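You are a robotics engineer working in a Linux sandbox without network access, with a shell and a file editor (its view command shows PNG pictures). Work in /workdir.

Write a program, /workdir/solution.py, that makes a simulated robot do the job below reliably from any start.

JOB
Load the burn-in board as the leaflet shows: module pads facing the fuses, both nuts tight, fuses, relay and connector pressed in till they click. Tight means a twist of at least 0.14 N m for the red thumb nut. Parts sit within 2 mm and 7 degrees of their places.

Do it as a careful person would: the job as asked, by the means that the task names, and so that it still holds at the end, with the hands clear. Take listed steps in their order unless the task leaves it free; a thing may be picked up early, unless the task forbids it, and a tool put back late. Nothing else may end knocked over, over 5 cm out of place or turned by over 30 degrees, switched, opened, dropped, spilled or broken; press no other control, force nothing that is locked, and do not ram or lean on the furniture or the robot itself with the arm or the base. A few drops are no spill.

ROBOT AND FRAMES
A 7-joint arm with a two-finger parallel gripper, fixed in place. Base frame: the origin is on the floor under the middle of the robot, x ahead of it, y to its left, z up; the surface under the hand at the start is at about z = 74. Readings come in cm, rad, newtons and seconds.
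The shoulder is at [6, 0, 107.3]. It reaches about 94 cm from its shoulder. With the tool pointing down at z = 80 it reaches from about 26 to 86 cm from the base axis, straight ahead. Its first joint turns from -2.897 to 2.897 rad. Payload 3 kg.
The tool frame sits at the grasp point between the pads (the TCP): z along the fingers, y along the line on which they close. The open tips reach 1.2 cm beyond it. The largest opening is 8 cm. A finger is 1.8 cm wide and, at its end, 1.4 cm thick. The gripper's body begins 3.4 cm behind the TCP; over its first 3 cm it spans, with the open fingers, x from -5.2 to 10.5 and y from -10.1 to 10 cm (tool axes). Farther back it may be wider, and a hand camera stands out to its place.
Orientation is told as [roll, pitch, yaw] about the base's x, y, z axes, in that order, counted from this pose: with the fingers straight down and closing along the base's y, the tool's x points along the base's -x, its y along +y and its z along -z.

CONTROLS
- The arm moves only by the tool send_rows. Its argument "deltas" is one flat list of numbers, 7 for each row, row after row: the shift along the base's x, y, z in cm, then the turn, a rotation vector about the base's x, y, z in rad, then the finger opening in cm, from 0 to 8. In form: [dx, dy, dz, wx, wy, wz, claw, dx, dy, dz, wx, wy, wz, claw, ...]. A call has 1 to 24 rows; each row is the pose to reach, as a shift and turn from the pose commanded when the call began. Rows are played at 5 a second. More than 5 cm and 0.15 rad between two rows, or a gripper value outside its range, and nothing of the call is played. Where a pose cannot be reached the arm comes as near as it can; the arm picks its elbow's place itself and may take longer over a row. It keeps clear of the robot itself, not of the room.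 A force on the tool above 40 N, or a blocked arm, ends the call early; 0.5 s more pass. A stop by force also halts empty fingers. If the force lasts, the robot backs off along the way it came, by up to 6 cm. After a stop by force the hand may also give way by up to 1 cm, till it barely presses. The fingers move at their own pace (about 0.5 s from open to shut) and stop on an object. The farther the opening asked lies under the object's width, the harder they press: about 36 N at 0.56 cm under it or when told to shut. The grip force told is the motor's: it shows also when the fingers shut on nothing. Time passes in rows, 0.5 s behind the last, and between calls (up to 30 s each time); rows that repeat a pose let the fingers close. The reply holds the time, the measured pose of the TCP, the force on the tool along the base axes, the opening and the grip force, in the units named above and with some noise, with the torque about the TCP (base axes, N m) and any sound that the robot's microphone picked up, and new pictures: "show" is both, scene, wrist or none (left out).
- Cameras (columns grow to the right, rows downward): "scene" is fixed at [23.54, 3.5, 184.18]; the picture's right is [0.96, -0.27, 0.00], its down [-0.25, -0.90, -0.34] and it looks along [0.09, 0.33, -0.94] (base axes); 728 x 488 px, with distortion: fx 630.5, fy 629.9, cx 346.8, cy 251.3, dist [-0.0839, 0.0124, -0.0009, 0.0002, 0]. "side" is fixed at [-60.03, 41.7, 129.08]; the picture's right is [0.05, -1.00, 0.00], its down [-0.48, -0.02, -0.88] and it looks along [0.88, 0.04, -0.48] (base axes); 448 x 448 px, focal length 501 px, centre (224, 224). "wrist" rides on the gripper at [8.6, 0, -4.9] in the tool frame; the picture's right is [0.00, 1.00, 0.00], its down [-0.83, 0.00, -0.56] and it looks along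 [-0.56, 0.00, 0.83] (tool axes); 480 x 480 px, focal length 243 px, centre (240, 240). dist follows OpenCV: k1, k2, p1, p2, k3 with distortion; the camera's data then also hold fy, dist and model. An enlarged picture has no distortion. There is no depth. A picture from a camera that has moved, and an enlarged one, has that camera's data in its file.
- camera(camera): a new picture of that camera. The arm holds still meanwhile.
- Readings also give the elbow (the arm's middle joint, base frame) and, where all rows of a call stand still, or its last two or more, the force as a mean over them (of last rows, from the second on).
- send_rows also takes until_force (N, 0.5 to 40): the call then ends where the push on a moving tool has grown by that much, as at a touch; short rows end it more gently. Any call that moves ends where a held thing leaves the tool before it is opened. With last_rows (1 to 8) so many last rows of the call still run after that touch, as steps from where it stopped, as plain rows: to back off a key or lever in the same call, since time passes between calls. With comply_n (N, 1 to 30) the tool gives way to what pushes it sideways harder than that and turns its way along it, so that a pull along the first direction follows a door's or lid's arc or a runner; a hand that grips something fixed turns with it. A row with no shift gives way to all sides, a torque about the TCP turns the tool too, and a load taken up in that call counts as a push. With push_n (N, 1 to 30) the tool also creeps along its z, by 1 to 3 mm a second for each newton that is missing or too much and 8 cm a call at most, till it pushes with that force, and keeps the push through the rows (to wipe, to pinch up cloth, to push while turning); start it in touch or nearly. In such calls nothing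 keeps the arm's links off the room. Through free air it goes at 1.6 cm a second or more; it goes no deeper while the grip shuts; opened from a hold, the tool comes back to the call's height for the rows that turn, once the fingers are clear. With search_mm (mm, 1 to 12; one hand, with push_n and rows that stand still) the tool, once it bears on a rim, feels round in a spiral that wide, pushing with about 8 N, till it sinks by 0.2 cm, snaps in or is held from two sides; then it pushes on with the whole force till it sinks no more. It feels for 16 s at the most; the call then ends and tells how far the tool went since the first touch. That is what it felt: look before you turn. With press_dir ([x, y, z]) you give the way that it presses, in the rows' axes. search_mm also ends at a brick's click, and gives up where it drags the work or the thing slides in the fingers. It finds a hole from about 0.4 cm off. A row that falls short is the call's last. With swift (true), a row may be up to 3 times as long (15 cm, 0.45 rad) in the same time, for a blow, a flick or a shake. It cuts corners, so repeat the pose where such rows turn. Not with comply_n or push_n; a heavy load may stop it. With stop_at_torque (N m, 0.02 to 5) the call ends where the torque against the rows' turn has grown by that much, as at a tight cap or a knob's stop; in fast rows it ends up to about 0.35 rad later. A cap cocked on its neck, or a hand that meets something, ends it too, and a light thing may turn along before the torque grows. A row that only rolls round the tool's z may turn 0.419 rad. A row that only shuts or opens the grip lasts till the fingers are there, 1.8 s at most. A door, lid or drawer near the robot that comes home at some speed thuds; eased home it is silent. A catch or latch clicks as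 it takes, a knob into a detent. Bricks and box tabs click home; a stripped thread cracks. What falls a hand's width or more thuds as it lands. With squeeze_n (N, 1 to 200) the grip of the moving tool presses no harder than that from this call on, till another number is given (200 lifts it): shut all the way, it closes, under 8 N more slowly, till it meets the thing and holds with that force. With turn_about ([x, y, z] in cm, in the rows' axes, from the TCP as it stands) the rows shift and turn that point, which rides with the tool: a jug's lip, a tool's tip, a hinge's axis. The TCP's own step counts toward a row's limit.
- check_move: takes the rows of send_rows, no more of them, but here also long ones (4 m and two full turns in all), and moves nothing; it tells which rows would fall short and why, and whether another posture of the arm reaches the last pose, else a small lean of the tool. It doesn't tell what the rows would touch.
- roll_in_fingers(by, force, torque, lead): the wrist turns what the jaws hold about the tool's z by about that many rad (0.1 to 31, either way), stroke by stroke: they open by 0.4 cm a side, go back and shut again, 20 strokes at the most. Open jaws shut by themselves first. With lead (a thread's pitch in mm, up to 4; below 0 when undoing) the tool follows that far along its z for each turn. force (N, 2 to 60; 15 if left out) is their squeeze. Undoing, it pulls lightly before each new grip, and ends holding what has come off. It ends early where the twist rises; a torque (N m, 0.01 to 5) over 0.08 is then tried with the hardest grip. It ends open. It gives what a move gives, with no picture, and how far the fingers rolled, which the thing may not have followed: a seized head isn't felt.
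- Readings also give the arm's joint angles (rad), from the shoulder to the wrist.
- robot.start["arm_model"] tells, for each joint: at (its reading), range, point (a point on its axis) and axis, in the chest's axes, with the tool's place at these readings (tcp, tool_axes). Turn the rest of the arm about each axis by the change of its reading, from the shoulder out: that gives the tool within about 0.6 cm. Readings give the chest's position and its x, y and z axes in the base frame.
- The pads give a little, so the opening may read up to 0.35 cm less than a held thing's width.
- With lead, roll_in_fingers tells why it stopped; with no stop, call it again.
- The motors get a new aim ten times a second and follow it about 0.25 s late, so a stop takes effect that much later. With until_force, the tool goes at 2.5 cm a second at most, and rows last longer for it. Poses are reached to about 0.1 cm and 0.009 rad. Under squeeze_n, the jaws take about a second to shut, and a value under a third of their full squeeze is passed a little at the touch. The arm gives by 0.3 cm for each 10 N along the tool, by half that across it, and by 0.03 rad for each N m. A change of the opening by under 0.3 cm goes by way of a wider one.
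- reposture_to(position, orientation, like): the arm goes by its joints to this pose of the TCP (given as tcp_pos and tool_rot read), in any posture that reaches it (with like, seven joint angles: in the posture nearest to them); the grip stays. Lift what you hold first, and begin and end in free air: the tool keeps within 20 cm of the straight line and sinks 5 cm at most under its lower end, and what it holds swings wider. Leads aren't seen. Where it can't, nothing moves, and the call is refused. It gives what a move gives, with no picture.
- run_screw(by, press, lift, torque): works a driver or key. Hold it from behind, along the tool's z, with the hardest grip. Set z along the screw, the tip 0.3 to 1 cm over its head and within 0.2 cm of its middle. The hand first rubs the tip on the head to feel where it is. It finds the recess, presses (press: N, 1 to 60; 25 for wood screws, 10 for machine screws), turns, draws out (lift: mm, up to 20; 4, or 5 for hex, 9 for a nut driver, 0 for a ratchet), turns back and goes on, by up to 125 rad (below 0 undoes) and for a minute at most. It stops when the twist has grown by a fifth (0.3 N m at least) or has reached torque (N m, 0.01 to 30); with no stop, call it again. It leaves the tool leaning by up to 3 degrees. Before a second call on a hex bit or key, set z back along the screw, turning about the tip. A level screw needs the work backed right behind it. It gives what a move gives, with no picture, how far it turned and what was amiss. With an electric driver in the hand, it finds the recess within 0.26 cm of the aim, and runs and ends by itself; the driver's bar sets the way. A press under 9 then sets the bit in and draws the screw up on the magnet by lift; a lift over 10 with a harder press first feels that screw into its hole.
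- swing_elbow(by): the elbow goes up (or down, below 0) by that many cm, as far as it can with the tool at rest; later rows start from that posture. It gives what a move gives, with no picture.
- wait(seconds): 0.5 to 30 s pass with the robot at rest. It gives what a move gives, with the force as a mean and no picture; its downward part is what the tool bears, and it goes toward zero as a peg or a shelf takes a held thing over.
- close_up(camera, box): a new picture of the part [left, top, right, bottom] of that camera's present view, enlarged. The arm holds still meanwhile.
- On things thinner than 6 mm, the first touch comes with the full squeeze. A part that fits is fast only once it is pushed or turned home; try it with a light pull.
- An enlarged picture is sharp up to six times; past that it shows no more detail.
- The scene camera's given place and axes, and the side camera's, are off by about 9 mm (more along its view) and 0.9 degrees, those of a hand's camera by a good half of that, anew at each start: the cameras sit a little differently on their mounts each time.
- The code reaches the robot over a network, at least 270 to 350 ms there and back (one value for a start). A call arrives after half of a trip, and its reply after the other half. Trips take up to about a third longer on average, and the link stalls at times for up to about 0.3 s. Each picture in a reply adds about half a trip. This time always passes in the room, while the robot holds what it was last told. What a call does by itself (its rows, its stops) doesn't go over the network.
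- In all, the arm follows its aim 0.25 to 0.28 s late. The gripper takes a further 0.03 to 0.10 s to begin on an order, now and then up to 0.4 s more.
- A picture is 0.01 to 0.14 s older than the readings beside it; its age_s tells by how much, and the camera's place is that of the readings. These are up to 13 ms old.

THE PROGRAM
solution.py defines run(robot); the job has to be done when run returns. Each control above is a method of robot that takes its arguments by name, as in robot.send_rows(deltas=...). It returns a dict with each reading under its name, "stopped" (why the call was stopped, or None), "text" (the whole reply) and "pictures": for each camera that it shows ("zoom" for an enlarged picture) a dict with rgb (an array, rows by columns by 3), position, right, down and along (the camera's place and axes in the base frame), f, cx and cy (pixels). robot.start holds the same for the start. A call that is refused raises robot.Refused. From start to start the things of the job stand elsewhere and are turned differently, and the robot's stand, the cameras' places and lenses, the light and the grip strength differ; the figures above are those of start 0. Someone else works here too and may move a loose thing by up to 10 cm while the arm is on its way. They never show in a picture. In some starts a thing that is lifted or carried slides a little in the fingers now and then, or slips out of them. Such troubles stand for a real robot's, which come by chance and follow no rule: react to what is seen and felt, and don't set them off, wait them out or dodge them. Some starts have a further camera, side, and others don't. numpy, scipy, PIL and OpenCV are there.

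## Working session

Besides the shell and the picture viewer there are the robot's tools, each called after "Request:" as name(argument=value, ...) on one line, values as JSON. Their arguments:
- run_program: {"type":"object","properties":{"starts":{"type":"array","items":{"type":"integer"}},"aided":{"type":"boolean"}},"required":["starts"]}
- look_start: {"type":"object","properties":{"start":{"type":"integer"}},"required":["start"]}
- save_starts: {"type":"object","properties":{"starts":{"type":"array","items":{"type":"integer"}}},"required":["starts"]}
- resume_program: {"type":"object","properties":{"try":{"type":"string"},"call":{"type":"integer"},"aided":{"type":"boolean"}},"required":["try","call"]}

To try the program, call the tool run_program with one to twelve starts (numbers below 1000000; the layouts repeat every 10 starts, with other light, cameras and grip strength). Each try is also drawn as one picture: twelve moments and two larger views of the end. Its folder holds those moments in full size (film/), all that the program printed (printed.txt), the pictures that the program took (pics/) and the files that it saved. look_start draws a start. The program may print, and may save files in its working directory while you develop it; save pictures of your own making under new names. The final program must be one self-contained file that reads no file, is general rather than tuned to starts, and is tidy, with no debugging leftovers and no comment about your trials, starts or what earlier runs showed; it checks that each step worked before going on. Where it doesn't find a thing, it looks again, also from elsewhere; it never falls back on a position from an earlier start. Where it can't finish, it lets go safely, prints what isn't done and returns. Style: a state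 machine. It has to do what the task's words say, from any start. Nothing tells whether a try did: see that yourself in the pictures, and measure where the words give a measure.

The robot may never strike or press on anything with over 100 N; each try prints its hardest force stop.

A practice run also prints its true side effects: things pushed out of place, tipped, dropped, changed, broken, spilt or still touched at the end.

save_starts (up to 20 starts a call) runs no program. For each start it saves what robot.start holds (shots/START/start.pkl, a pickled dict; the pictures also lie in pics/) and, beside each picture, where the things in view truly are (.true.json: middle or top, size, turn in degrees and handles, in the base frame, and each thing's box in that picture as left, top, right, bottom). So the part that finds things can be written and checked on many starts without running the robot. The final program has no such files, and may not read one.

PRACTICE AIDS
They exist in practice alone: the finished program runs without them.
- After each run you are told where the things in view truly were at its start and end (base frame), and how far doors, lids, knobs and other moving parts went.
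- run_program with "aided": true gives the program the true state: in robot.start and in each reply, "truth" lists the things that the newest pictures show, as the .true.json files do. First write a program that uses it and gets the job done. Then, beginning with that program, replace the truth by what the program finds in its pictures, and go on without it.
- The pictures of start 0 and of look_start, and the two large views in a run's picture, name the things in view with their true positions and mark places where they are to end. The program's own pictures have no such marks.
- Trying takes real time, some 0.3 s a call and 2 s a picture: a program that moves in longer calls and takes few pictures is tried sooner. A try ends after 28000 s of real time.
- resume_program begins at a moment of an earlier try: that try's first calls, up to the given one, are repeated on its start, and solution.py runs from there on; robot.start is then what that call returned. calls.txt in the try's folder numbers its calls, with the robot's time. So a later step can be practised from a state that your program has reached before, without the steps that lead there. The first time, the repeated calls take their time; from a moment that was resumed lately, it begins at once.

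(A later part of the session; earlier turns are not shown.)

```bash
cd /workdir; cat src/10_geometry.py src/20_models.py
```

```text
"""Load the burn-in board: modules, hoods, plate, nuts, fuses, relay and connector.

Lengths are in cm, angles in rad, forces in N.  The hand camera is calibrated on the board and
the fingers; every part is then found by fitting a small solid model to close-ups, checked in the
hand, set in by feel and checked in its place.  The job runs as a state machine (class Job).
"""
from collections import namedtuple
from functools import lru_cache

import cv2
import numpy as np
from scipy.optimize import least_squares
from scipy.spatial.transform import Rotation

# ------------------------------------------------------------------------------------ geometry

EX, EY, EZ = np.eye(3)
DEG = np.pi / 180


def turn(vector):
    """The rotation matrix of a rotation vector."""
    return cv2.Rodrigues(np.asarray(vector, float))[0]


def turn_vector(rot):
    return Rotation.from_matrix(rot).as_rotvec()


def unit(vector):
    return vector / np.maximum(np.linalg.norm(vector, axis=-1, keepdims=True), 1e-9)


def angle_between(a, b):
    return float(np.arccos(np.clip(unit(a) @ unit(b), -1, 1)))


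def align(a, b):
    """The smallest rotation that takes direction a to direction b."""
    return turn(unit(np.cross(a, b)) * angle_between(a, b))


def heading(vector):
    return float(np.arctan2(vector[1], vector[0]))


def tilt(rot):
    """How far a frame's z leans from straight up."""
    return angle_between(rot[:, 2], EZ)


def ramp(value, zero, one):
    return np.clip((value - zero) / (one - zero), 0, 1)


class Pose:
    """A rigid transform; `pose @ x` takes another pose, a point or rows of points."""

    def __init__(self, pos=(0, 0, 0), rot=None):
        self.pos = np.array(pos, float)
        self.rot = np.eye(3) if rot is None else np.array(rot, float)

    def __matmul__(self, other):
        if isinstance(other, Pose):
            return Pose(self.pos + self.rot @ other.pos, self.rot @ other.rot)
        return np.asarray(other, float) @ self.rot.T + self.pos

    @property
    def inv(self):
        return Pose(-self.pos @ self.rot, self.rot.T)

    def shifted(self, shift):
        return Pose(self.pos + shift, self.rot)

    def raised(self, height):
        return self.shifted(EZ * height)

    def nudged(self, step):
        """Shifted by step[:3] and turned about its own origin by step[3:], in the outer axes."""
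        return Pose(self.pos + step[:3], turn(step[3:6]) @ self.rot)

    def swung(self, rot, point):
        """Turned by rot about a point."""
        return Pose(point + rot @ (self.pos - point), rot @ self.rot)

    def step_to(self, other):
        return np.r_[other.pos - self.pos, turn_vector(other.rot @ self.rot.T)]


def flat_pose(x, y, z, yaw=0.0):
    return Pose((x, y, z), turn(EZ * yaw))


Piece = namedtuple("Piece", "colour x y half_x half_y low high round")


def box(colour, x, y, size_x, size_y, low, high):
    return Piece(colour, x, y, size_x / 2, size_y / 2, low, high, False)


def rod(colour, x, y, diameter, low, high):
    return Piece(colour, x, y, diameter / 2, diameter / 2, low, high, True)


class Shape:
    """A rigid thing made of upright boxes and rods, each of one colour."""

    SIDES = 32

    def __init__(self, *pieces):
        self.pieces = pieces
        self.colours = sorted({piece.colour for piece in pieces} - {""})
        self.corners, self.planes, edges, faces = [], [], [], []
        for piece in pieces:
            ring = self._ring(piece)
            low = np.c_[ring, np.full(len(ring), piece.low)]
            high = np.c_[ring, np.full(len(ring), piece.high)]
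            next_low, next_high = np.roll(low, -1, 0), np.roll(high, -1, 0)
            side = unit(np.cross(next_low - low, EZ))
            up = np.tile(EZ, (len(ring), 1))
            edges += [np.stack(ends, 1) for ends in ((low, next_low), (high, next_high), (low, high))]
            faces += [np.stack(pair, 1) for pair in ((side, -up), (side, up), (side, np.roll(side, 1, 0)))]
            self.corners.append(np.r_[low, high])
            self.planes.append((np.r_[side, [EZ, -EZ]], np.r_[(side * low).sum(1), piece.high, -piece.low]))
        self.edges, self.faces = np.concatenate(edges), np.concatenate(faces)
        self.points = np.concatenate(self.corners)
        self.splits = np.cumsum([len(corners) for corners in self.corners])[:-1]
        self.middle = (self.points.min(0) + self.points.max(0)) / 2
        self.radius = np.linalg.norm(self.points - self.middle, axis=1).max()
        self.centres = np.array([corners.mean(0) for corners in self.corners])
        self.radii = np.array([np.linalg.norm(corners[0] - corners.mean(0)) for corners in self.corners])

    def _ring(self, piece):
        if piece.round:
            around = np.arange(self.SIDES) * 2 * np.pi / self.SIDES
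            ring = np.c_[np.cos(around), np.sin(around)]
        else:
            ring = np.array([(1, -1), (1, 1), (-1, 1), (-1, -1)])
        return ring * (piece.half_x, piece.half_y) + (piece.x, piece.y)

    def contour(self, eye, spacing):
        """Evenly spaced (edge, fraction) samples of the pieces' outlines as seen from eye."""
        facing = np.einsum("efk,ek->ef", self.faces, eye - self.edges[:, 0]) > 0
        edges = np.flatnonzero(facing[:, 0] != facing[:, 1])
        lengths = np.linalg.norm(self.edges[edges, 1] - self.edges[edges, 0], axis=1)
        ends = np.cumsum(lengths)
        along = np.arange(spacing / 2, ends[-1], spacing)
        which = np.searchsorted(ends, along)
        return edges[which], 1 - (ends[which] - along) / lengths[which]

    def on_edges(self, edges, fractions):
        start, end = self.edges[edges, 0], self.edges[edges, 1]
        return start + (end - start) * fractions[:, None]

    def entry(self, index, origins, rays):
        """How far along each ray a piece begins; infinite where the ray misses it."""
        normals, offsets = self.planes[index]
        slope = rays @ normals.T
        slope[np.abs(slope) < 1e-9] = 1e-9
        crossing = (offsets - origins @ normals.T) / slope
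        enter = np.where(slope < 0, crossing, 0).max(-1)
        return np.where(enter < np.where(slope > 0, crossing, np.inf).min(-1), enter, np.inf)

    def cast(self, eye, rays):
        """For each ray the distance to the first piece that it meets, and that piece's colour."""
        nearest = np.full(len(rays), np.inf)
        colours = np.full(len(rays), "", object)
        offsets = self.centres - eye
        passing = (offsets ** 2).sum(1) - np.maximum(rays @ offsets.T, 0).max(0, initial=0) ** 2
        for index in np.flatnonzero(passing < self.radii ** 2):
            enter = self.entry(index, eye, rays)
            first = enter < nearest
            nearest[first], colours[first] = enter[first], self.pieces[index].colour
        return nearest, colours

    def surface(self, spacing):
        """Points all over the pieces' surfaces."""
        found = []
        for piece, centre in zip(self.pieces, self.centres):
            half = np.array([piece.half_x, piece.half_y, (piece.high - piece.low) / 2])
            steps = [np.linspace(-1, 1, int(np.ceil(2 * size / spacing)) + 1) for size in half]
            grid = np.stack(np.meshgrid(*steps), -1).reshape(-1, 3)
            grid = grid[np.abs(grid).max(1) == 1]
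            if piece.round:
                grid[:, :2] = unit(grid[:, :2]) * np.abs(grid[:, :2]).max(1, keepdims=True)
            found.append(centre + grid * half)
        return np.concatenate(found)

    def distance(self, points):
        """How far the points, in the shape's own frame, lie outside it (below 0 inside)."""
        nearest = np.full(len(points), np.inf)
        for piece in self.pieces:
            dx, dy = np.abs(points[:, 0] - piece.x), np.abs(points[:, 1] - piece.y)
            dz = np.maximum(piece.low - points[:, 2], points[:, 2] - piece.high)
            if piece.round:
                gaps = np.c_[np.hypot(dx, dy) - piece.half_x, dz]
            else:
                gaps = np.c_[dx - piece.half_x, dy - piece.half_y, dz]
            outside = np.linalg.norm(np.maximum(gaps, 0), axis=1)
            nearest = np.minimum(nearest, outside + np.minimum(gaps.max(1), 0))
        return nearest


# -------------------------------------------------------------------------------------- models
# The board's frame lies in the middle of its top: x to the right, y away from the fuses.
# A part's frame lies in the middle of its foot, turned as the leaflet shows it on the board.

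TABLE_GUESS = 74.0
BOARD_HEIGHT = 1.42
SOCKETS = [(x, y) for y in (5.4, 0.2) for x in (-6.6, -0.4, 5.8)]
STUD_ROW = 2.8
STUDS = [(-10.8, STUD_ROW), (10.8, STUD_ROW)]
FUSE_HOLDERS = {"purple": -9.8, "orange": -5.8, "red": -1.8}
RELAY_HOLDER, LOOP_HOLDER, HOLDER_ROW = 3.6, 9.2, -5.6
PLATE_FOOT, PLATE_TOP, STUD_TOP = 3.77, 4.27, 5.48
LENS = 0.35  # how far a module's lens sits off its middle
TIP, PAD = 1.2, 1.8  # from the TCP to the finger tips, and the side of a finger's square pad

BOARD = Shape(
    box("", 0, 0, 26.8, 17.2, -BOARD_HEIGHT, -0.25),
    box("green", 0, 0, 26.18, 16.57, -0.25, 0),
    *[box("cream", x, y, 4.1, 2.92, 0, 0.69) for x, y in SOCKETS],
    *[box("black", x, HOLDER_ROW, 2.2, 0.88, 0, 0.87) for x in FUSE_HOLDERS.values()],
    box("black", RELAY_HOLDER, HOLDER_ROW, 2.65, 2.06, 0, 0.8),
    box("green", LOOP_HOLDER, HOLDER_ROW, 3.0, 1.28, 0, 0.9),
    *[rod("", x, y, 1.1, 0, 0.5) for x, y in STUDS],
    *[rod("", x, y, 0.6, 0.5, STUD_TOP) for x, y in STUDS])


def frame(colour, x, y, size_x, size_y, wall, low, high):
    """Four walls round a rectangle of the given outer size."""
    return [*(box(colour, x + side * (size_x - wall) / 2, y, wall, size_y, low, high) for side in (-1, 1)),
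            *(box(colour, x, y + side * (size_y - wall) / 2, size_x, wall, low, high) for side in (-1, 1))]


def tray(size_x, *fittings):
    return Shape(box("", 0, 0, size_x, 26, 0, 0.5), *frame("", 0, 0, size_x, 26, 0.4, 0.5, 1.0), LABEL, *fittings)


LABEL = box("yellow", 0, -11.9, 6.2, 1.0, 0.5, 0.51)
LEFT_TRAY = tray(
    19.6,
    *[wall for x in (-5.8, 0, 5.8) for y in (4.0, 9.2) for wall in frame("black", x, y, 4, 2.8, 0.18, 0.5, 0.78)],
    *[rod("black", x, y, 0.96, 0.5, 1.0) for x in (-5.8, 0, 5.8) for y in (-2.2, -7.6)])
RIGHT_TRAY = tray(
    26.2,
    *[box("black", x, -2.2, 2.14, 0.82, 0.5, 1.33) for x in (-9.2, -4.2, 0.8)],
    box("black", 7.2, -2.2, 2.5, 1.9, 0.5, 1.37), box("black", 7.2, -8, 3.1, 1.4, 0.5, 1.38),
    *[rod("black", x, -8, 0.48, 0.5, 1.0) for x in (-8, -1.6)],
    *[box("black", x, 7.7, 0.78, 6.55, 0.5, 1.4) for x in (-7, 7)])
LEAFLET = Shape(box("cream", 0, 15, 42, 30, -0.3, 0))
LEAFLET_FOOT = Shape(box("cream", 0, 1.5, 42, 3, -0.3, 0))

# What stands round the board, the piece of it to look for, and about where to begin looking.
FIXTURES = [(LEFT_TRAY, LEFT_TRAY, Pose((-25.5, -1.5, -BOARD_HEIGHT))),
            (RIGHT_TRAY, RIGHT_TRAY, Pose((29, -1.5, -BOARD_HEIGHT))),
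            (LEAFLET, LEAFLET_FOOT, Pose((2, 17, 0.55 - BOARD_HEIGHT), turn(EX * 60.3 * DEG)))]


class Hold:
    """A block of a part that the pads can bear on, closing along one of its axes, at some cost.

    With `axes` of its own it is a mere strip: down the side of a cylinder, or from corner to corner.
    `give` is how far the fingers may close beyond its width.
    """

    def __init__(self, axis, centre, size, cost=0.0, axes=None, give=0.45):
        self.strip = axes is not None
        axes = axes.T if self.strip else np.eye(3)
        self.axis, self.across, self.centre, self.width = axes[axis], axes[axis - 1], centre, size[axis]
        self.cost, self.give = cost, give
        steps = [[0] if index == axis else np.linspace(-0.46, 0.46, 12) for index in range(3)]
        self.face = centre + np.stack(np.meshgrid(*steps), -1).reshape(-1, 3) * size @ axes
        self.area = np.prod(size) / self.width

    def cover(self, tool):
        """The share of its face that lies between the pads, for a tool pose in the part's frame."""
        local = tool.inv @ self.face
        return np.mean((np.abs(local[:, 0]) < PAD / 2) & (np.abs(local[:, 2] - TIP + PAD / 2) < PAD / 2))


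class Kind:
    """A kind of part: how it looks, how it can lie and how it can be held.

    `cues` are the colours that give it away, `downs` its directions that can point down when it
    rests (the usual one first), `symmetry` how often in a turn it looks the same, `max_lean` the
    most that the hand may lean when it sets the part in, `contrast` how well it usually stands out,
    `clearance` the room to leave under the finger tips, `sway` how far it may lean when it is let go.
    """

    def __init__(self, name, count, shape, cues, downs, holds, symmetry,
                 max_lean=20, contrast=0.8, clearance=0.2, sway=20):
        self.name, self.count, self.shape, self.cues, self.holds = name, count, shape, cues, tuple(holds)
        self.max_lean, self.contrast, self.clearance, self.sway = max_lean * DEG, contrast, clearance, sway * DEG
        self.round = symmetry > 2
        self.spins = [Pose(rot=turn(EZ * 2 * np.pi * step / symmetry)) for step in range(symmetry)]
        flip = Pose(2 * shape.middle, turn(EX * np.pi))
        self.symmetries = self.spins + [spin @ flip for spin in self.spins if self.round]
        self.points = shape.surface(0.5)
        self.rests = [align(np.array(down, float), -EZ) if down[2] < 1 else flip.rot for down in downs]

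    def resting(self, rot, point):
        """The pose, turned as rot, that rests on a point with its middle over it."""
        middle = rot @ self.shape.middle
        return Pose(point - np.r_[middle[:2], (self.shape.points @ rot[2]).min()], rot)

    def swayed(self, pose, rot):
        """A resting pose tipped over by a rotation, so that it still touches the same surface."""
        return self.resting(rot @ pose.rot, np.r_[(pose @ self.shape.middle)[:2], (pose @ self.shape.points)[:, 2].min()])

    def yaws(self, rest, step):
        """The yaws that make a difference to the part in a rest."""
        upright = abs(rest[2, 2]) > 0.99
        span = 2 * np.pi / len(self.spins) if upright else np.pi if self.round else 2 * np.pi
        return [0.0] if upright and self.round else np.arange(0, span - 0.01, step)

    def squared(self, pose, along):
        """A round part's pose spun so that its x is level, and `along` if the part stands on end."""
        if not self.round:
            return pose
        axis = pose.rot[:, 2] * np.copysign(1, pose.rot[2, 2])
        level = unit(np.cross(EZ, axis) if axis[2] < 0.98 else along - axis * (axis @ along))
        rot = np.c_[level, np.cross(axis, level), axis]
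        return Pose(pose @ self.shape.middle - rot @ self.shape.middle, rot)

    def rough_holds(self, pose):
        """Level holds from corner to corner: good enough to lift the part out of a tight spot."""
        holds, points = [], self.shape.surface(0.15)
        for yaw in np.arange(0, 180, 15) * DEG:
            axes = pose.rot.T @ turn(EZ * yaw)
            local = points @ axes
            ends = [local[side * local[:, 0] > (side * local[:, 0]).max() - 0.1] for side in (-1, 1)]
            size = np.abs(ends[1].mean(0) - ends[0].mean(0))
            if size[1:].max() < 1.1:
                size = np.array([np.ptp(local[:, 0]), size[1] + 0.1, size[2] + min(np.ptp(end[:, 2]) for end in ends) + 0.05])
                centre = axes @ (ends[0].mean(0) + ends[1].mean(0)) / 2
                holds.append(Hold(0, centre, size, 2 + size[1], axes, give=size[0] / 2))
        return tuple(holds)

    def difference(self, a, b):
        """How far two poses lie apart, in cm and rad, for all that can be seen of the part."""
        shift = np.linalg.norm(a @ self.shape.middle - b @ self.shape.middle)
        if self.round:
            return shift, float(np.arccos(min(abs(a.rot[:, 2] @ b.rot[:, 2]), 1)))
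        return shift, min(np.linalg.norm((a @ same).step_to(b)[3:]) for same in self.symmetries)


def block(low, high, size_x, size_y, cost_x=0.0, cost_y=0.0):
    """The holds across a block; a cost of None leaves one out."""
    centre, size = EZ * (low + high) / 2, np.array([size_x, size_y, high - low])
    return [Hold(axis, centre, size, cost) for axis, cost in enumerate((cost_x, cost_y)) if cost is not None]


def barrel(low, high, diameter):
    """The holds across a cylinder."""
    centre, size = EZ * (low + high) / 2, np.array([diameter, 0.5, high - low])
    return [Hold(0, centre, size, axes=turn(EZ * yaw)) for yaw in np.arange(0, 180, 30) * DEG]


ANY_FACE = [-EZ, EY, EX, EZ]


def fuse(colour):
    shape = Shape(box("metal", 0, 0, 1.43, 0.2, 0, 0.64), box(colour, 0, 0, 1.89, 0.46, 0.64, 1.88))
    lengthwise = Hold(2, EZ * 0.94, np.array([1.43, 0.4, 1.88]), 2.0)
    return Kind(f"{colour} fuse", 1, shape, [colour], [EY, EX, EZ], [*block(0.64, 1.88, 1.89, 0.46), lengthwise], 2,
                contrast=0.6, clearance=0.02, sway=35)


MODULE = Kind("module", 6, Shape(
    box("dark green", 0, 0, 3.39, 2.17, 0, 0.29), box("white", 0, 0, 3.26, 2.03, 0.29, 1.15),
    box("dark green", -1.055, -0.49, 0.97, 0.83, 1.15, 1.19), box("black", 1.43, 0.29, 0.35, 0.78, 1.15, 1.29),
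    rod("black", LENS, 0, 1.6, 1.15, 1.43), rod("metal", LENS, 0, 1.6, 1.43, 1.65),
    rod("black", LENS, 0, 1.48, 1.65, 1.71), rod("black", LENS, 0, 1.0, 1.71, 2.61)),
    ["black", "dark green"], [-EZ, (0, 1, 0.08), (0, -1, 0.08), (1, 0, 0.08), (-1, 0, 0.08), (-0.7, 0, 0.7), (0.88, 0, 0.48)],
    block(0.29, 1.15, 3.26, 2.03, cost_x=0.6), 1, max_lean=30, contrast=0.35, clearance=0.15)
HOOD = Kind("hood", 6, Shape(rod("black", 0, 0, 1.5, 0, 1.78)),
            ["black"], [-EZ, EY], barrel(0, 1.78, 1.5), 12)
PLATE = Kind("plate", 1, Shape(
    box("blue", 0, 0, 24, 7.8, 0, 0.5), box("black", 0, 0, 8.9, 1.28, 0.5, 2.15),
    *[rod("black", x, y, 0.76, 0.49, 0.501) for x in (-6.2, 0, 6.2) for y in (-2.6, 2.6)],
    *[rod("black", x, 0, 0.68, 0.49, 0.501) for x in (-10.8, 10.8)]),
    ["blue"], [-EZ], block(1.5, 2.15, 8.9, 1.28, cost_x=None), 2, contrast=0.6)
NUT = Kind("nut", 2, Shape(rod("red", 0, 0, 2.21, 0.075, 1.35), rod("red", 0, 0, 2.06, 0, 1.425),
                           rod("metal", 0, 0, 0.67, -0.001, 1.426)),
           ["red"], [-EZ, EY], barrel(0, 1.4, 2.2), 12)
FUSES = {colour: fuse(colour) for colour in FUSE_HOLDERS}
RELAY = Kind("relay", 1, Shape(box("black", 0, 0, 1.55, 1.05, 0, 0.73), box("yellow", 0, 0, 2.54, 1.92, 0.73, 3.19)),
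             ["yellow"], ANY_FACE, block(0.73, 3.19, 2.54, 1.92), 2, sway=6)
CONNECTOR = Kind("connector", 1, Shape(box("green", 0, 0, 2.36, 0.63, 0, 0.85),
                                       box("green", 0, 0, 2.96, 1.33, 0.85, 2.6),
                                       *[rod("metal", x, 0, 0.32, 2.6, 2.601) for x in (-1, -0.5, 0, 0.5, 1)]),
                 ["green"], ANY_FACE, block(0.85, 2.6, 2.96, 1.33), 2, sway=3)
KINDS = [PLATE, MODULE, HOOD, NUT, *FUSES.values(), RELAY, CONNECTOR]
COVERED_BOARD = Shape(*BOARD.pieces, *[
    piece._replace(y=piece.y + STUD_ROW, low=piece.low + PLATE_FOOT, high=piece.high + PLATE_FOOT)
    for piece in PLATE.shape.pieces])


# A place on the board: the part's pose there, how far above that it meets the mouth, from which
# height on it has surely gone in, and whether it has to be pressed home.
Slot = namedtuple("Slot", "name kind pose depth entered clicks", defaults=[False])
# A turn of a nut up to a torque.  The plate rocks on the hoods, so the nuts are drawn up in turns.
Twist = namedtuple("Twist", "name nut torque")
TIGHT = 0.22  # N m, with a margin over the 0.14 that the job asks for
STEPS = [
    *[Slot(f"module {number}", MODULE, Pose((x, y, 0.28)), 0.41, 0.2) for number, (x, y) in enumerate(SOCKETS, 1)],
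    *[Slot(f"hood {number}", HOOD, Pose((x + LENS, y, 1.99)), 0.9, 0.3) for number, (x, y) in enumerate(SOCKETS, 1)],
    Slot("plate", PLATE, Pose((0, STUD_ROW, PLATE_FOOT)), STUD_TOP - PLATE_FOOT, 0.4),
    Slot("nut 1", NUT, Pose((*STUDS[0], PLATE_TOP)), STUD_TOP - PLATE_TOP, 0.9), Twist("running nut 1 down", "nut 1", 0),
    Slot("nut 2", NUT, Pose((*STUDS[1], PLATE_TOP)), STUD_TOP - PLATE_TOP, 0.9), Twist("running nut 2 down", "nut 2", 0.1),
    Twist("tightening nut 1", "nut 1", TIGHT), Twist("tightening nut 2", "nut 2", TIGHT),
    *[Slot(f"{colour} fuse", FUSES[colour], Pose((x, HOLDER_ROW, 0.23)), 0.64, 0.45, True)
      for colour, x in FUSE_HOLDERS.items()],
    Slot("relay", RELAY, Pose((RELAY_HOLDER, HOLDER_ROW, 0.07)), 0.73, 0.5, True),
    Slot("connector", CONNECTOR, Pose((LOOP_HOLDER, HOLDER_ROW, 0.05)), 0.85, 0.6, True)]


# A fuse that lies flat is pinched by its top end and swung upright round the plate's front edge.
# Its pivot, the tool's pose in its frame, and the pivot's way as (y, z) from the lower rim of that edge.
PIVOT = np.array([0, 0, 1.44])
PINCH = Pose((0, 0.99, 1.9), np.c_[EZ, -EX, -EY])
PLATE_EDGE = np.array([-3.15, -1.1, PLATE_FOOT])
SWING = [(-2.2, 1.0), (-2.2, -0.4), (-1.05, -0.4), (-0.95, 0.3), (-0.65, 1.15), (0.1, 1.65), (-1.0, 1.7)]
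SWING_SLIP = np.array([0.3, 0, 0.3])  # about how far the pivot slides between the pads meanwhile


def fingers(width):
    """The two fingers, in the tool's frame, at a given opening."""
    return Shape(*[piece for side in (-1, 1) for piece in (
        box("", 0, side * (width / 2 + 0.7), PAD, 1.4, TIP - PAD, TIP),
        box("", 0, side * (width / 2 + 1.4), 2.0, 1.2, -1.6, -0.6),
        box("", 0, side * (width / 2 + 2.0), 2.2, 1.5, -3.4, -1.6))])
```

```bash
cd /workdir; cat src/40_arm.py src/45_plan.py
```

```text
# ----------------------------------------------------------------------------------------- arm

TOOL_DOWN = np.diag([-1.0, 1.0, -1.0])
CAMERA = Pose((8.6, 0, -4.96), np.array([(0, 1, 0), (-0.8268, 0, -0.5625), (-0.5625, 0, 0.8268)]).T)
CAMERA_FOCAL, CAMERA_SIZE = 242.6, 480
ROW_SHIFT, ROW_TURN, ROW_ROLL, ROWS_A_CALL = 4.5, 0.14, 0.41, 20
TWIST_MIDDLE = 0.785  # the middle of the last joint's range, as a yaw counted from the arm's own heading


def tool_rotation(yaw, lean=(0, 0, 0)):
    return turn(lean) @ turn(EZ * yaw) @ TOOL_DOWN


def lean_and_yaw(rot):
    lean = align(-EZ, rot[:, 2])
    return turn_vector(lean), heading((lean.T @ rot @ TOOL_DOWN)[:, 0])


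def nearest_turn(angle, near):
    return near + (angle - near + np.pi) % (2 * np.pi) - np.pi


class Waypoint(namedtuple("Waypoint", "pos lean yaw")):
    """A tool pose whose yaw keeps count of whole turns, so that the last joint stays in its range."""

    def at_least(self, z):
        return self._replace(pos=np.r_[self.pos[:2], max(self.pos[2], z)])


def rows_through(waypoints):
    """Poses a row apart along straight lines between waypoints, with a pause at each."""
    poses = []
    for start, end in zip(waypoints, waypoints[1:]):
        shift, lean, yaw = (b - a for a, b in zip(start, end))
        count = int(np.ceil(max(np.linalg.norm(shift) / ROW_SHIFT, (np.linalg.norm(lean) + abs(yaw)) / ROW_TURN) - 1e-3))
        poses += [Pose(start.pos + shift * t, tool_rotation(start.yaw + yaw * t, start.lean + lean * t))
                  for t in np.minimum(np.arange(1, count + 2) / max(count, 1), 1)] if count else []
    return poses


class Kinematics:
    """The arm's joints, to tell beforehand whether and how a pose can be reached."""

    def __init__(self, start):
        model = start["arm_model"]
        chest = Pose(start["chest position"], np.array(start["chest axes"]).T)
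        self.zero, self.limits = np.array(model["at"]), np.array(model["range"])
        self.points, self.axes = chest @ model["point"], unit(np.array(model["axis"]) @ chest.rot.T)
        self.tool = chest @ Pose(model["tcp"], np.array(model["tool_axes"]).T)
        self.shoulder = self.points[0]

    def forward(self, joints):
        """The tool's pose, and a point on and the direction of each joint's axis."""
        moved, points, axes = Pose(), [], []
        for angle, point, axis in zip(joints - self.zero, self.points, self.axes):
            points.append(moved @ point)
            axes.append(moved.rot @ axis)
            rot = turn(axis * angle)
            moved = moved @ Pose(point - rot @ point, rot)
        return moved @ self.tool, np.array(points), np.array(axes)

    def azimuth(self, point):
        return heading(point - self.shoulder)

    def distance(self, point):
        return float(np.linalg.norm((point - self.shoulder)[:2]))

    def solve(self, pose):
        """Joint angles for a pose, clear of the limits and in the arm's usual posture; or None."""
        azimuth = self.azimuth(pose.pos - 20 * pose.rot[:, 2])
        twist = nearest_turn(lean_and_yaw(pose.rot)[1] - azimuth, TWIST_MIDDLE)
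        low, high = self.limits[:, 0] + 0.1, self.limits[:, 1] - 0.1
        low[[2, 4]], high[[2, 4]] = (-0.6, -1.4), (0.6, 1.4)
        joints = np.clip([azimuth, 0.5, 0, 2.0, 0, 0.6, -twist], low, high)
        weight = np.array([1, 1, 1, 30, 30, 30])
        for _ in range(25):
            tool, points, axes = self.forward(joints)
            error = tool.step_to(pose) * weight
            if np.linalg.norm(error) < 0.05:
                return joints
            ease = np.array([1, 1, 0.3, 1, 1, 1, 1]) * np.where((joints <= low) | (joints >= high), 0.05, 1)
            slopes = np.c_[np.cross(axes, tool.pos - points), axes].T * weight[:, None] * ease
            step = ease * (slopes.T @ np.linalg.solve(slopes @ slopes.T + 2 * np.eye(6), error))
            joints = np.clip(joints + step / max(1, np.abs(step).max() / 0.4), low, high)
        return None


class Arm:
    """Moves and pictures, in absolute poses."""

    def __init__(self, robot):
        self.robot = robot
        self.reading = robot.start
        self.kinematics = Kinematics(robot.start)
        self.mount, self.gain = Pose(), 1.0
        self.bias, self.biases = np.zeros(3), []
        self.aim = self.pose
        self.opening = min(self.width, 8.0)
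        self.snapped = False  # whether a catch has been heard to take

    @property
    def pose(self):
        rot = Rotation.from_euler("xyz", self.reading["tool_rot"]).as_matrix()
        return Pose(self.reading["tcp_pos"] + self.bias, rot @ TOOL_DOWN)

    @property
    def joints(self):
        return np.array(self.reading["joint angles"])

    @property
    def width(self):
        return self.reading["width"]

    @property
    def force(self):
        return np.array(self.reading.get("mean force", self.reading["ft_force"]))

    def call(self, control, **arguments):
        """Run a control that leaves the tool at a place of its own choosing."""
        self.reading = getattr(self.robot, control)(**arguments)
        self.aim = self.pose
        self.snapped |= any(sound in str(self.reading.get("heard")) for sound in ("snap", "click"))
        return self.reading

    def play(self, poses, **options):
        """Send poses as rows; gives the reason for a stop, or None."""
        for first in range(0, len(poses), ROWS_A_CALL):
            rows = poses[first:first + ROWS_A_CALL]
            deltas = [float(value) for pose in rows for value in (*self.aim.step_to(pose), self.opening)]
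            self.call("send_rows", deltas=deltas, **options)
            if self.reading["stopped"]:
                return self.reading["stopped"]
            if "push_n" not in options:
                self.aim = rows[-1]
        return None

    def line(self, goal, pace=ROW_SHIFT, **options):
        """Go straight from the commanded pose to a goal, by `pace` cm a row."""
        step = self.aim.step_to(goal)
        count = int(max(np.linalg.norm(step[:3]) / pace, np.linalg.norm(step[3:]) / ROW_TURN)) + 1
        return self.play([self.aim.nudged(step * row / count) for row in range(1, count + 1)], **options)

    def shift(self, height, pace=ROW_SHIFT, **options):
        return self.line(self.aim.raised(height), pace, **options)

    def through(self, waypoints):
        """Go through free air by way of waypoints."""
        stopped = self.play(rows_through(waypoints))
        lag = self.aim.step_to(self.pose)
        self.aim = self.aim.nudged(lag * (0.3 if np.linalg.norm(lag[:3]) < 1 else 1))
        return stopped

    def waypoint(self, pose, joints):
        """A pose as a waypoint, with the yaw on the turn that these joint angles give it."""
        lean, yaw = lean_and_yaw(pose.rot)
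        return Waypoint(pose.pos, lean, nearest_turn(yaw, self.kinematics.azimuth(pose.pos) - joints[6]))

    def settle(self, goal, tolerance, tries=4):
        """Work off the joints' stiction until the tool stands over the goal."""
        for _ in range(tries):
            error = self.pose.step_to(goal)
            twisted = np.linalg.norm(error[3:]) > 0.009
            if np.linalg.norm(error[:2]) < tolerance and abs(error[2]) < 3 * tolerance and not twisted:
                break
            self.play([self.aim.nudged(error * np.repeat([0.7, 0.7 * twisted], 3))])

    def roll(self, angle, opening, shift=None, pace=ROW_ROLL, **options):
        """Shift, set the fingers and then turn the tool about the vertical; gives the reason for a stop, or None."""
        rows = [] if shift is None else [(*shift, 0, 0, 0, self.opening)]
        shift = np.zeros(3) if shift is None else shift
        rows += [(*shift, 0, 0, yaw, opening) for yaw in np.linspace(0, angle, int(abs(angle) / pace) + 2)]
        start, self.opening = self.aim, opening
        if not self.call("send_rows", deltas=[float(value) for row in rows for value in row], **options)["stopped"]:
            self.aim = start.nudged(np.array(rows[-1][:6]))
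        return self.reading["stopped"]

    def grip(self, opening, **options):
        self.opening = float(np.clip(opening, 0, 8))
        return self.play([self.aim], **options)

    def bear_down(self, force, **options):
        """Push straight down with a force for a while."""
        return self.play([self.aim] * 5, push_n=force, press_dir=[0, 0, -1], **options)

    def look(self, point=None, half=None):
        """A picture from the hand, enlarged to show `half` cm to each side of a point."""
        if point is None:
            picture = self.robot.camera(camera="wrist")["pictures"]["wrist"]
        else:
            local = (self.pose @ CAMERA @ self.mount).inv @ point
            scale = CAMERA_FOCAL / max(local[2], 3.0)
            size = np.clip(half * scale, CAMERA_SIZE / 12, CAMERA_SIZE / 2)
            middle = np.clip(CAMERA_SIZE / 2 + local[:2] * scale, size, CAMERA_SIZE - size)
            corners = [float(value) for value in (*(middle - size), *(middle + size))]
            picture = self.robot.close_up(camera="wrist", box=corners)["pictures"]["zoom"]
        view = View(picture, self.mount, self.gain)
        view.tool = view.told @ CAMERA.inv
        view.blockers = [(fingers(self.width), view.tool)]
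        # The tool's reading is a little off from the camera's, by which all things are placed.
        self.biases.append(view.tool.pos - self.reading["tcp_pos"])
        self.bias = np.median(self.biases, axis=0)
        return view


# ------------------------------------------------------------------------------------ planning

PLAY = 0.7  # how much wider than a part the fingers open
MAX_LEAN = 62 * DEG
STAGING_MIDDLE, STAGING_HALF = (0, -3), (48, 14)  # the part of the table to lay things down on
HAND = np.concatenate([
    Shape(box("", 0, 0, 4.0, 20.4, -5.0, -3.4), box("", 0, 0, 6.4, 20.6, -10, -5.0), box("", -4.4, 0, 2.4, 7, -8.4, -4.5),
          box("", 6, 0, 7, 3, -10, -8), rod("", 0, 0, 10, -26, -10)).surface(1.0),
    CAMERA @ Shape(box("", 0, 0.58, 2.5, 2.75, -3.6, -0.9)).surface(0.7)])
WRIST = unit(Shape(box("", 0, 0, 2, 2, -1, 1)).surface(0.5)) * 7

# Ways to bear on a hold: the room kept round the fingers, their shift along the tool's x, and a cost.
STANCES = [(margin, shift, extra + 0.6 * abs(shift))
           for margin, extra in ((0.35, 0), (0.15, 1)) for shift in (0, 0.3, -0.3, 0.6, -0.6, 0.9, -0.9)]

# The tool's pose in the part's frame, what it bears on, and where the part is to go.
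Move = namedtuple("Move", "grasp hold target cost")


@lru_cache(maxsize=None)
def finger_points(*widths):
    return np.concatenate([fingers(width).surface(0.3) for width in widths])


@lru_cache(maxsize=32)
def approaches(holds):
    """All the pairs of a hold and a tool orientation, in the part's frame, that closes on it."""
    pairs = [(hold, turn(hold.axis * angle) @ np.c_[hold.across, closing, np.cross(hold.across, closing)])
             for hold in holds for closing in (hold.axis, -hold.axis) for angle in np.arange(0, 360, 3) * DEG]
    return [hold for hold, _ in pairs], np.array([rot for _, rot in pairs])


def weakness(hold, grasp):
    """A cost for the pads bearing on too little of the part."""
    cover = hold.cover(grasp)
    if hold.strip:
        return np.inf if cover < 0.55 else 0
    return np.inf if cover * hold.area < 0.08 else max(0.35 / (cover * hold.area) - 0.5, 0)


class Planner:
    """Chooses grasps, viewpoints and routes that the arm reaches and that touch nothing."""

    def __init__(self, kinematics, terrain):
        self.kinematics, self.terrain = kinematics, terrain
        self.solved = {}

    def joints(self, tool):
        """The joint angles that reach a tool pose with the wrist clear of everything, or None."""
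        key = (*np.round(tool.pos / 1.5), *np.round(tool.rot[:, 1:].ravel() * 30))
        if key not in self.solved:
            joints = self.kinematics.solve(tool)
            if joints is not None and self.terrain.intrusion(WRIST + self.kinematics.forward(joints)[1][4], 2) > 0:
                joints = None
            self.solved[key] = joints
        return self.solved[key]

    def reaches(self, tool):
        """Whether the arm can come straight down to a pose."""
        return all(self.joints(tool.raised(height)) is not None for height in (0, 4.5, 9))

    def headroom(self, tool, margin, cargo=()):
        """How far the hand, at any opening, and what it carries stay over the things below."""
        points = np.concatenate([HAND, finger_points(0, 3, 6, 8)[::3], np.reshape(cargo, (-1, 3))])
        return -self.terrain.intrusion(tool @ points, margin)

    def vantage(self, point, poses):
        """The first of some poses that is free and in reach, swung about a point as far as needed."""
        axis = unit(np.cross(point - self.kinematics.shoulder, EZ)) * np.sign(self.kinematics.distance(point) - 45)
        for yaw in (0, 0.7, -0.7, 1.5, -1.5, 2.3, -2.3, np.pi):
            for lean in (0, 10, 20, 30, 42):
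                for pose in poses:
                    pose = pose.swung(turn(axis * lean * DEG) @ turn(EZ * yaw), point)
                    if self.headroom(pose, 0.8) > 1.5 and self.joints(pose) is not None:
                        return pose
        return None

    def backed_off(self, kind, hold, grasp, pose, margin):
        """A grasp drawn up along the pads till the hand is clear with the part at a pose."""
        tool = pose @ grasp
        lift = max(self.terrain.intrusion(tool @ finger_points(hold.width, hold.width + PLAY), margin) + kind.clearance,
                   self.terrain.intrusion(tool @ HAND, 0.8) + 0.4, 0)
        up = pose.rot[2] - grasp.rot[:, 1] * (pose.rot[2] @ grasp.rot[:, 1])
        return grasp.shifted(up * lift / (up @ up))

    def options(self, holds, pose, targets, facing, max_lean):
        """(cost, approach, target, stance) numbers for a move, cheapest first, before any check for room."""
        holds, rots = approaches(holds)
        ups = np.array([target.rot[2] for target, _ in targets])
        homeward = np.array([unit((self.kinematics.shoulder - target.pos) * (1, 1, 0)) @ target.rot for target, _ in targets])
        pick = np.arccos(np.clip(-rots[:, :, 2] @ pose.rot[2], -1, 1))[:, None]
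        place = np.arccos(np.clip(-rots[:, :, 2] @ ups.T, -1, 1))
        costs = (np.array([hold.cost for hold in holds]) + 0.15 * (1 - rots[:, :, 0] @ (facing @ pose.rot)))[:, None]
        costs = costs + pick + 1.3 * place + 0.1 * (1 - rots[:, :, 0] @ homeward.T) + [cost for _, cost in targets]
        costs[(pick > MAX_LEAN) | (place > max_lean)] = np.inf
        costs = costs[..., None] + [stance[2] for stance in STANCES]
        order = np.flatnonzero(np.isfinite(costs))
        order = order[np.argsort(costs.flat[order])]
        return zip(costs.flat[order], *np.unravel_index(order, costs.shape))

    def plan(self, kind, holds, pose, targets, facing, max_lean=MAX_LEAN, sway=0.0):
        """The best move of a part to one of some (pose, cost) targets, or None.

        `facing` is the direction in which the tool's x had best point at the pick.
        """
        options = self.options(holds, pose, targets, facing, max_lean)
        holds, rots = approaches(holds)
        best, picks = None, {}
        for cost, approach, number, stance in options:
            limit = best.cost - 0.05 if best else np.inf
            if cost >= limit:
                break
            hold, target = holds[approach], targets[number][0]
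            if (approach, stance) not in picks:
                picks[approach, stance] = self.pick(kind, hold, rots[approach], pose, *STANCES[stance][:2])
            grasp, weak = picks[approach, stance]
            if cost + weak >= limit:
                continue
            pointing = (target @ grasp).rot[:, 2]
            ease = np.clip(angle_between(pointing, -EZ) - 30 * DEG, 0, sway)
            if ease:
                target = kind.swayed(target, turn(unit(np.cross(pointing, -EZ)) * ease))
            grasp = self.backed_off(kind, hold, grasp, target, 0.15)
            cost += weakness(hold, grasp)
            if cost < limit and self.reaches(target @ grasp):
                if self.backed_off(kind, hold, grasp, pose, 0.15).step_to(grasp)[:3] @ pose.rot[2] > -0.02:
                    best = Move(grasp, hold, target, cost)
        return best

    def pick(self, kind, hold, rot, pose, margin, shift):
        """The deepest grasp from one direction on a part where it lies, and a cost for its weakness."""
        grasp = self.backed_off(kind, hold, Pose(hold.centre + rot @ (shift, 0, PAD / 2 - TIP), rot), pose, margin)
        weak = weakness(hold, grasp)
        return grasp, weak if weak < np.inf and self.reaches(pose @ grasp) else np.inf

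    def pinching(self, kind, pose, seat):
        """The move that takes a flat fuse by its top end, to be set in once it is swung upright; or None."""
        grasp = min((same @ PINCH for same in kind.symmetries), key=lambda grasp: (pose @ grasp).rot[2, 2])
        tool, hold = pose @ grasp, kind.holds[0]
        if angle_between(tool.rot[:, 2], -EZ) > 0.2 or not self.reaches(tool):
            return None
        if np.linalg.norm(self.backed_off(kind, hold, grasp, pose, 0.2).pos - grasp.pos) > 0.08:
            return None
        swung = align(grasp.rot[:, 2], -EZ) @ grasp.rot
        return Move(grasp, hold, min((seat @ same for same in kind.symmetries),
                                     key=lambda target: target.rot @ swung[:, 0] @ seat.rot[:, 1]), 0)

    def spots(self):
        """A few places on the table, roomy and in easy reach, to lay a part down on."""
        table, step = self.terrain.table, 5
        room = cv2.distanceTransform(np.uint8(self.terrain.heights < 0.05), cv2.DIST_L2, 3)[::step, ::step]
        flat = np.moveaxis(np.indices(room.shape), 0, -1) * step * Terrain.CELL + Terrain.CORNER
        points = table @ np.dstack([flat, np.zeros(room.shape)])
        reach = np.linalg.norm((points - self.kinematics.shoulder)[..., :2], axis=-1)
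        merit = np.minimum(room * Terrain.CELL, 5.5) - 0.08 * np.abs(reach - 50) - 0.01 * np.abs(flat[..., 0])
        merit[(np.abs(flat - STAGING_MIDDLE) > STAGING_HALF).any(-1) | (room * Terrain.CELL < 3)] = -np.inf
        for _ in range(3):
            best = np.unravel_index(merit.argmax(), merit.shape)
            if merit[best] > -np.inf:
                yield points[best]
            merit[np.linalg.norm(flat - flat[best], axis=-1) < 12] = -np.inf

    def staging(self, kind, pose, facing):
        """A move that rests a part as usual in the open, or else lays it so that this can follow."""
        table, spots = self.terrain.table, list(self.spots())
        holds = kind.holds + (() if kind.round else kind.rough_holds(pose))
        for rest in kind.rests[:1] + sorted(kind.rests[1:], key=tilt):
            for spot in spots:
                # A lying part is best taken with its top away from the robot, and a fuse the other way round.
                top = unit((spot - self.kinematics.shoulder) * (1, 1, 0)) * (-1 if kind in FUSES.values() else 1)
                staged = [kind.resting(table.rot @ turn(EZ * yaw) @ rest, spot) for yaw in kind.yaws(rest, 30 * DEG)]
                targets = [(place @ same, (1 - place.rot[:, 2] @ top) * (1 if kind in FUSES.values() else 3))
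                           for place in staged for same in kind.symmetries]
                move = self.plan(kind, holds, pose, targets, facing, sway=kind.sway)
                if move:
                    return move
        return None

    def route(self, start, goal, cargo):
        """Waypoints between two: up as far as needed, across clear of the leaflet and the arm's base, and down."""
        table, shoulder, found = self.terrain.table, self.kinematics.shoulder, []
        middle = Waypoint(*((a + b) / 2 for a, b in zip(start, goal)))
        depth = (table.inv @ middle.pos)[1]
        least = min(40, np.linalg.norm(start.pos - goal.pos))
        for shift in {0, np.clip(depth + 2, 0, 12), np.clip(depth + 12, 0, 25)}:
            via = middle.pos - shift * table.rot[:, 1]
            via += unit((via - shoulder) * (1, 1, 0)) * max(least - self.kinematics.distance(via), 0)
            path = [start, goal] if np.allclose(via, middle.pos) else [start, middle._replace(pos=via), goal]
            needed = [(pose.pos[2], 1.2 - self.headroom(pose, 2, cargo)) for pose in rows_through(path)]
            cruise = max((z + lift for z, lift in needed if lift > 0), default=0)
            path = [start, *(point.at_least(cruise) for point in path), goal]
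            found.append((len(rows_through(path)), shift, path))
        return min(found)[2]
```

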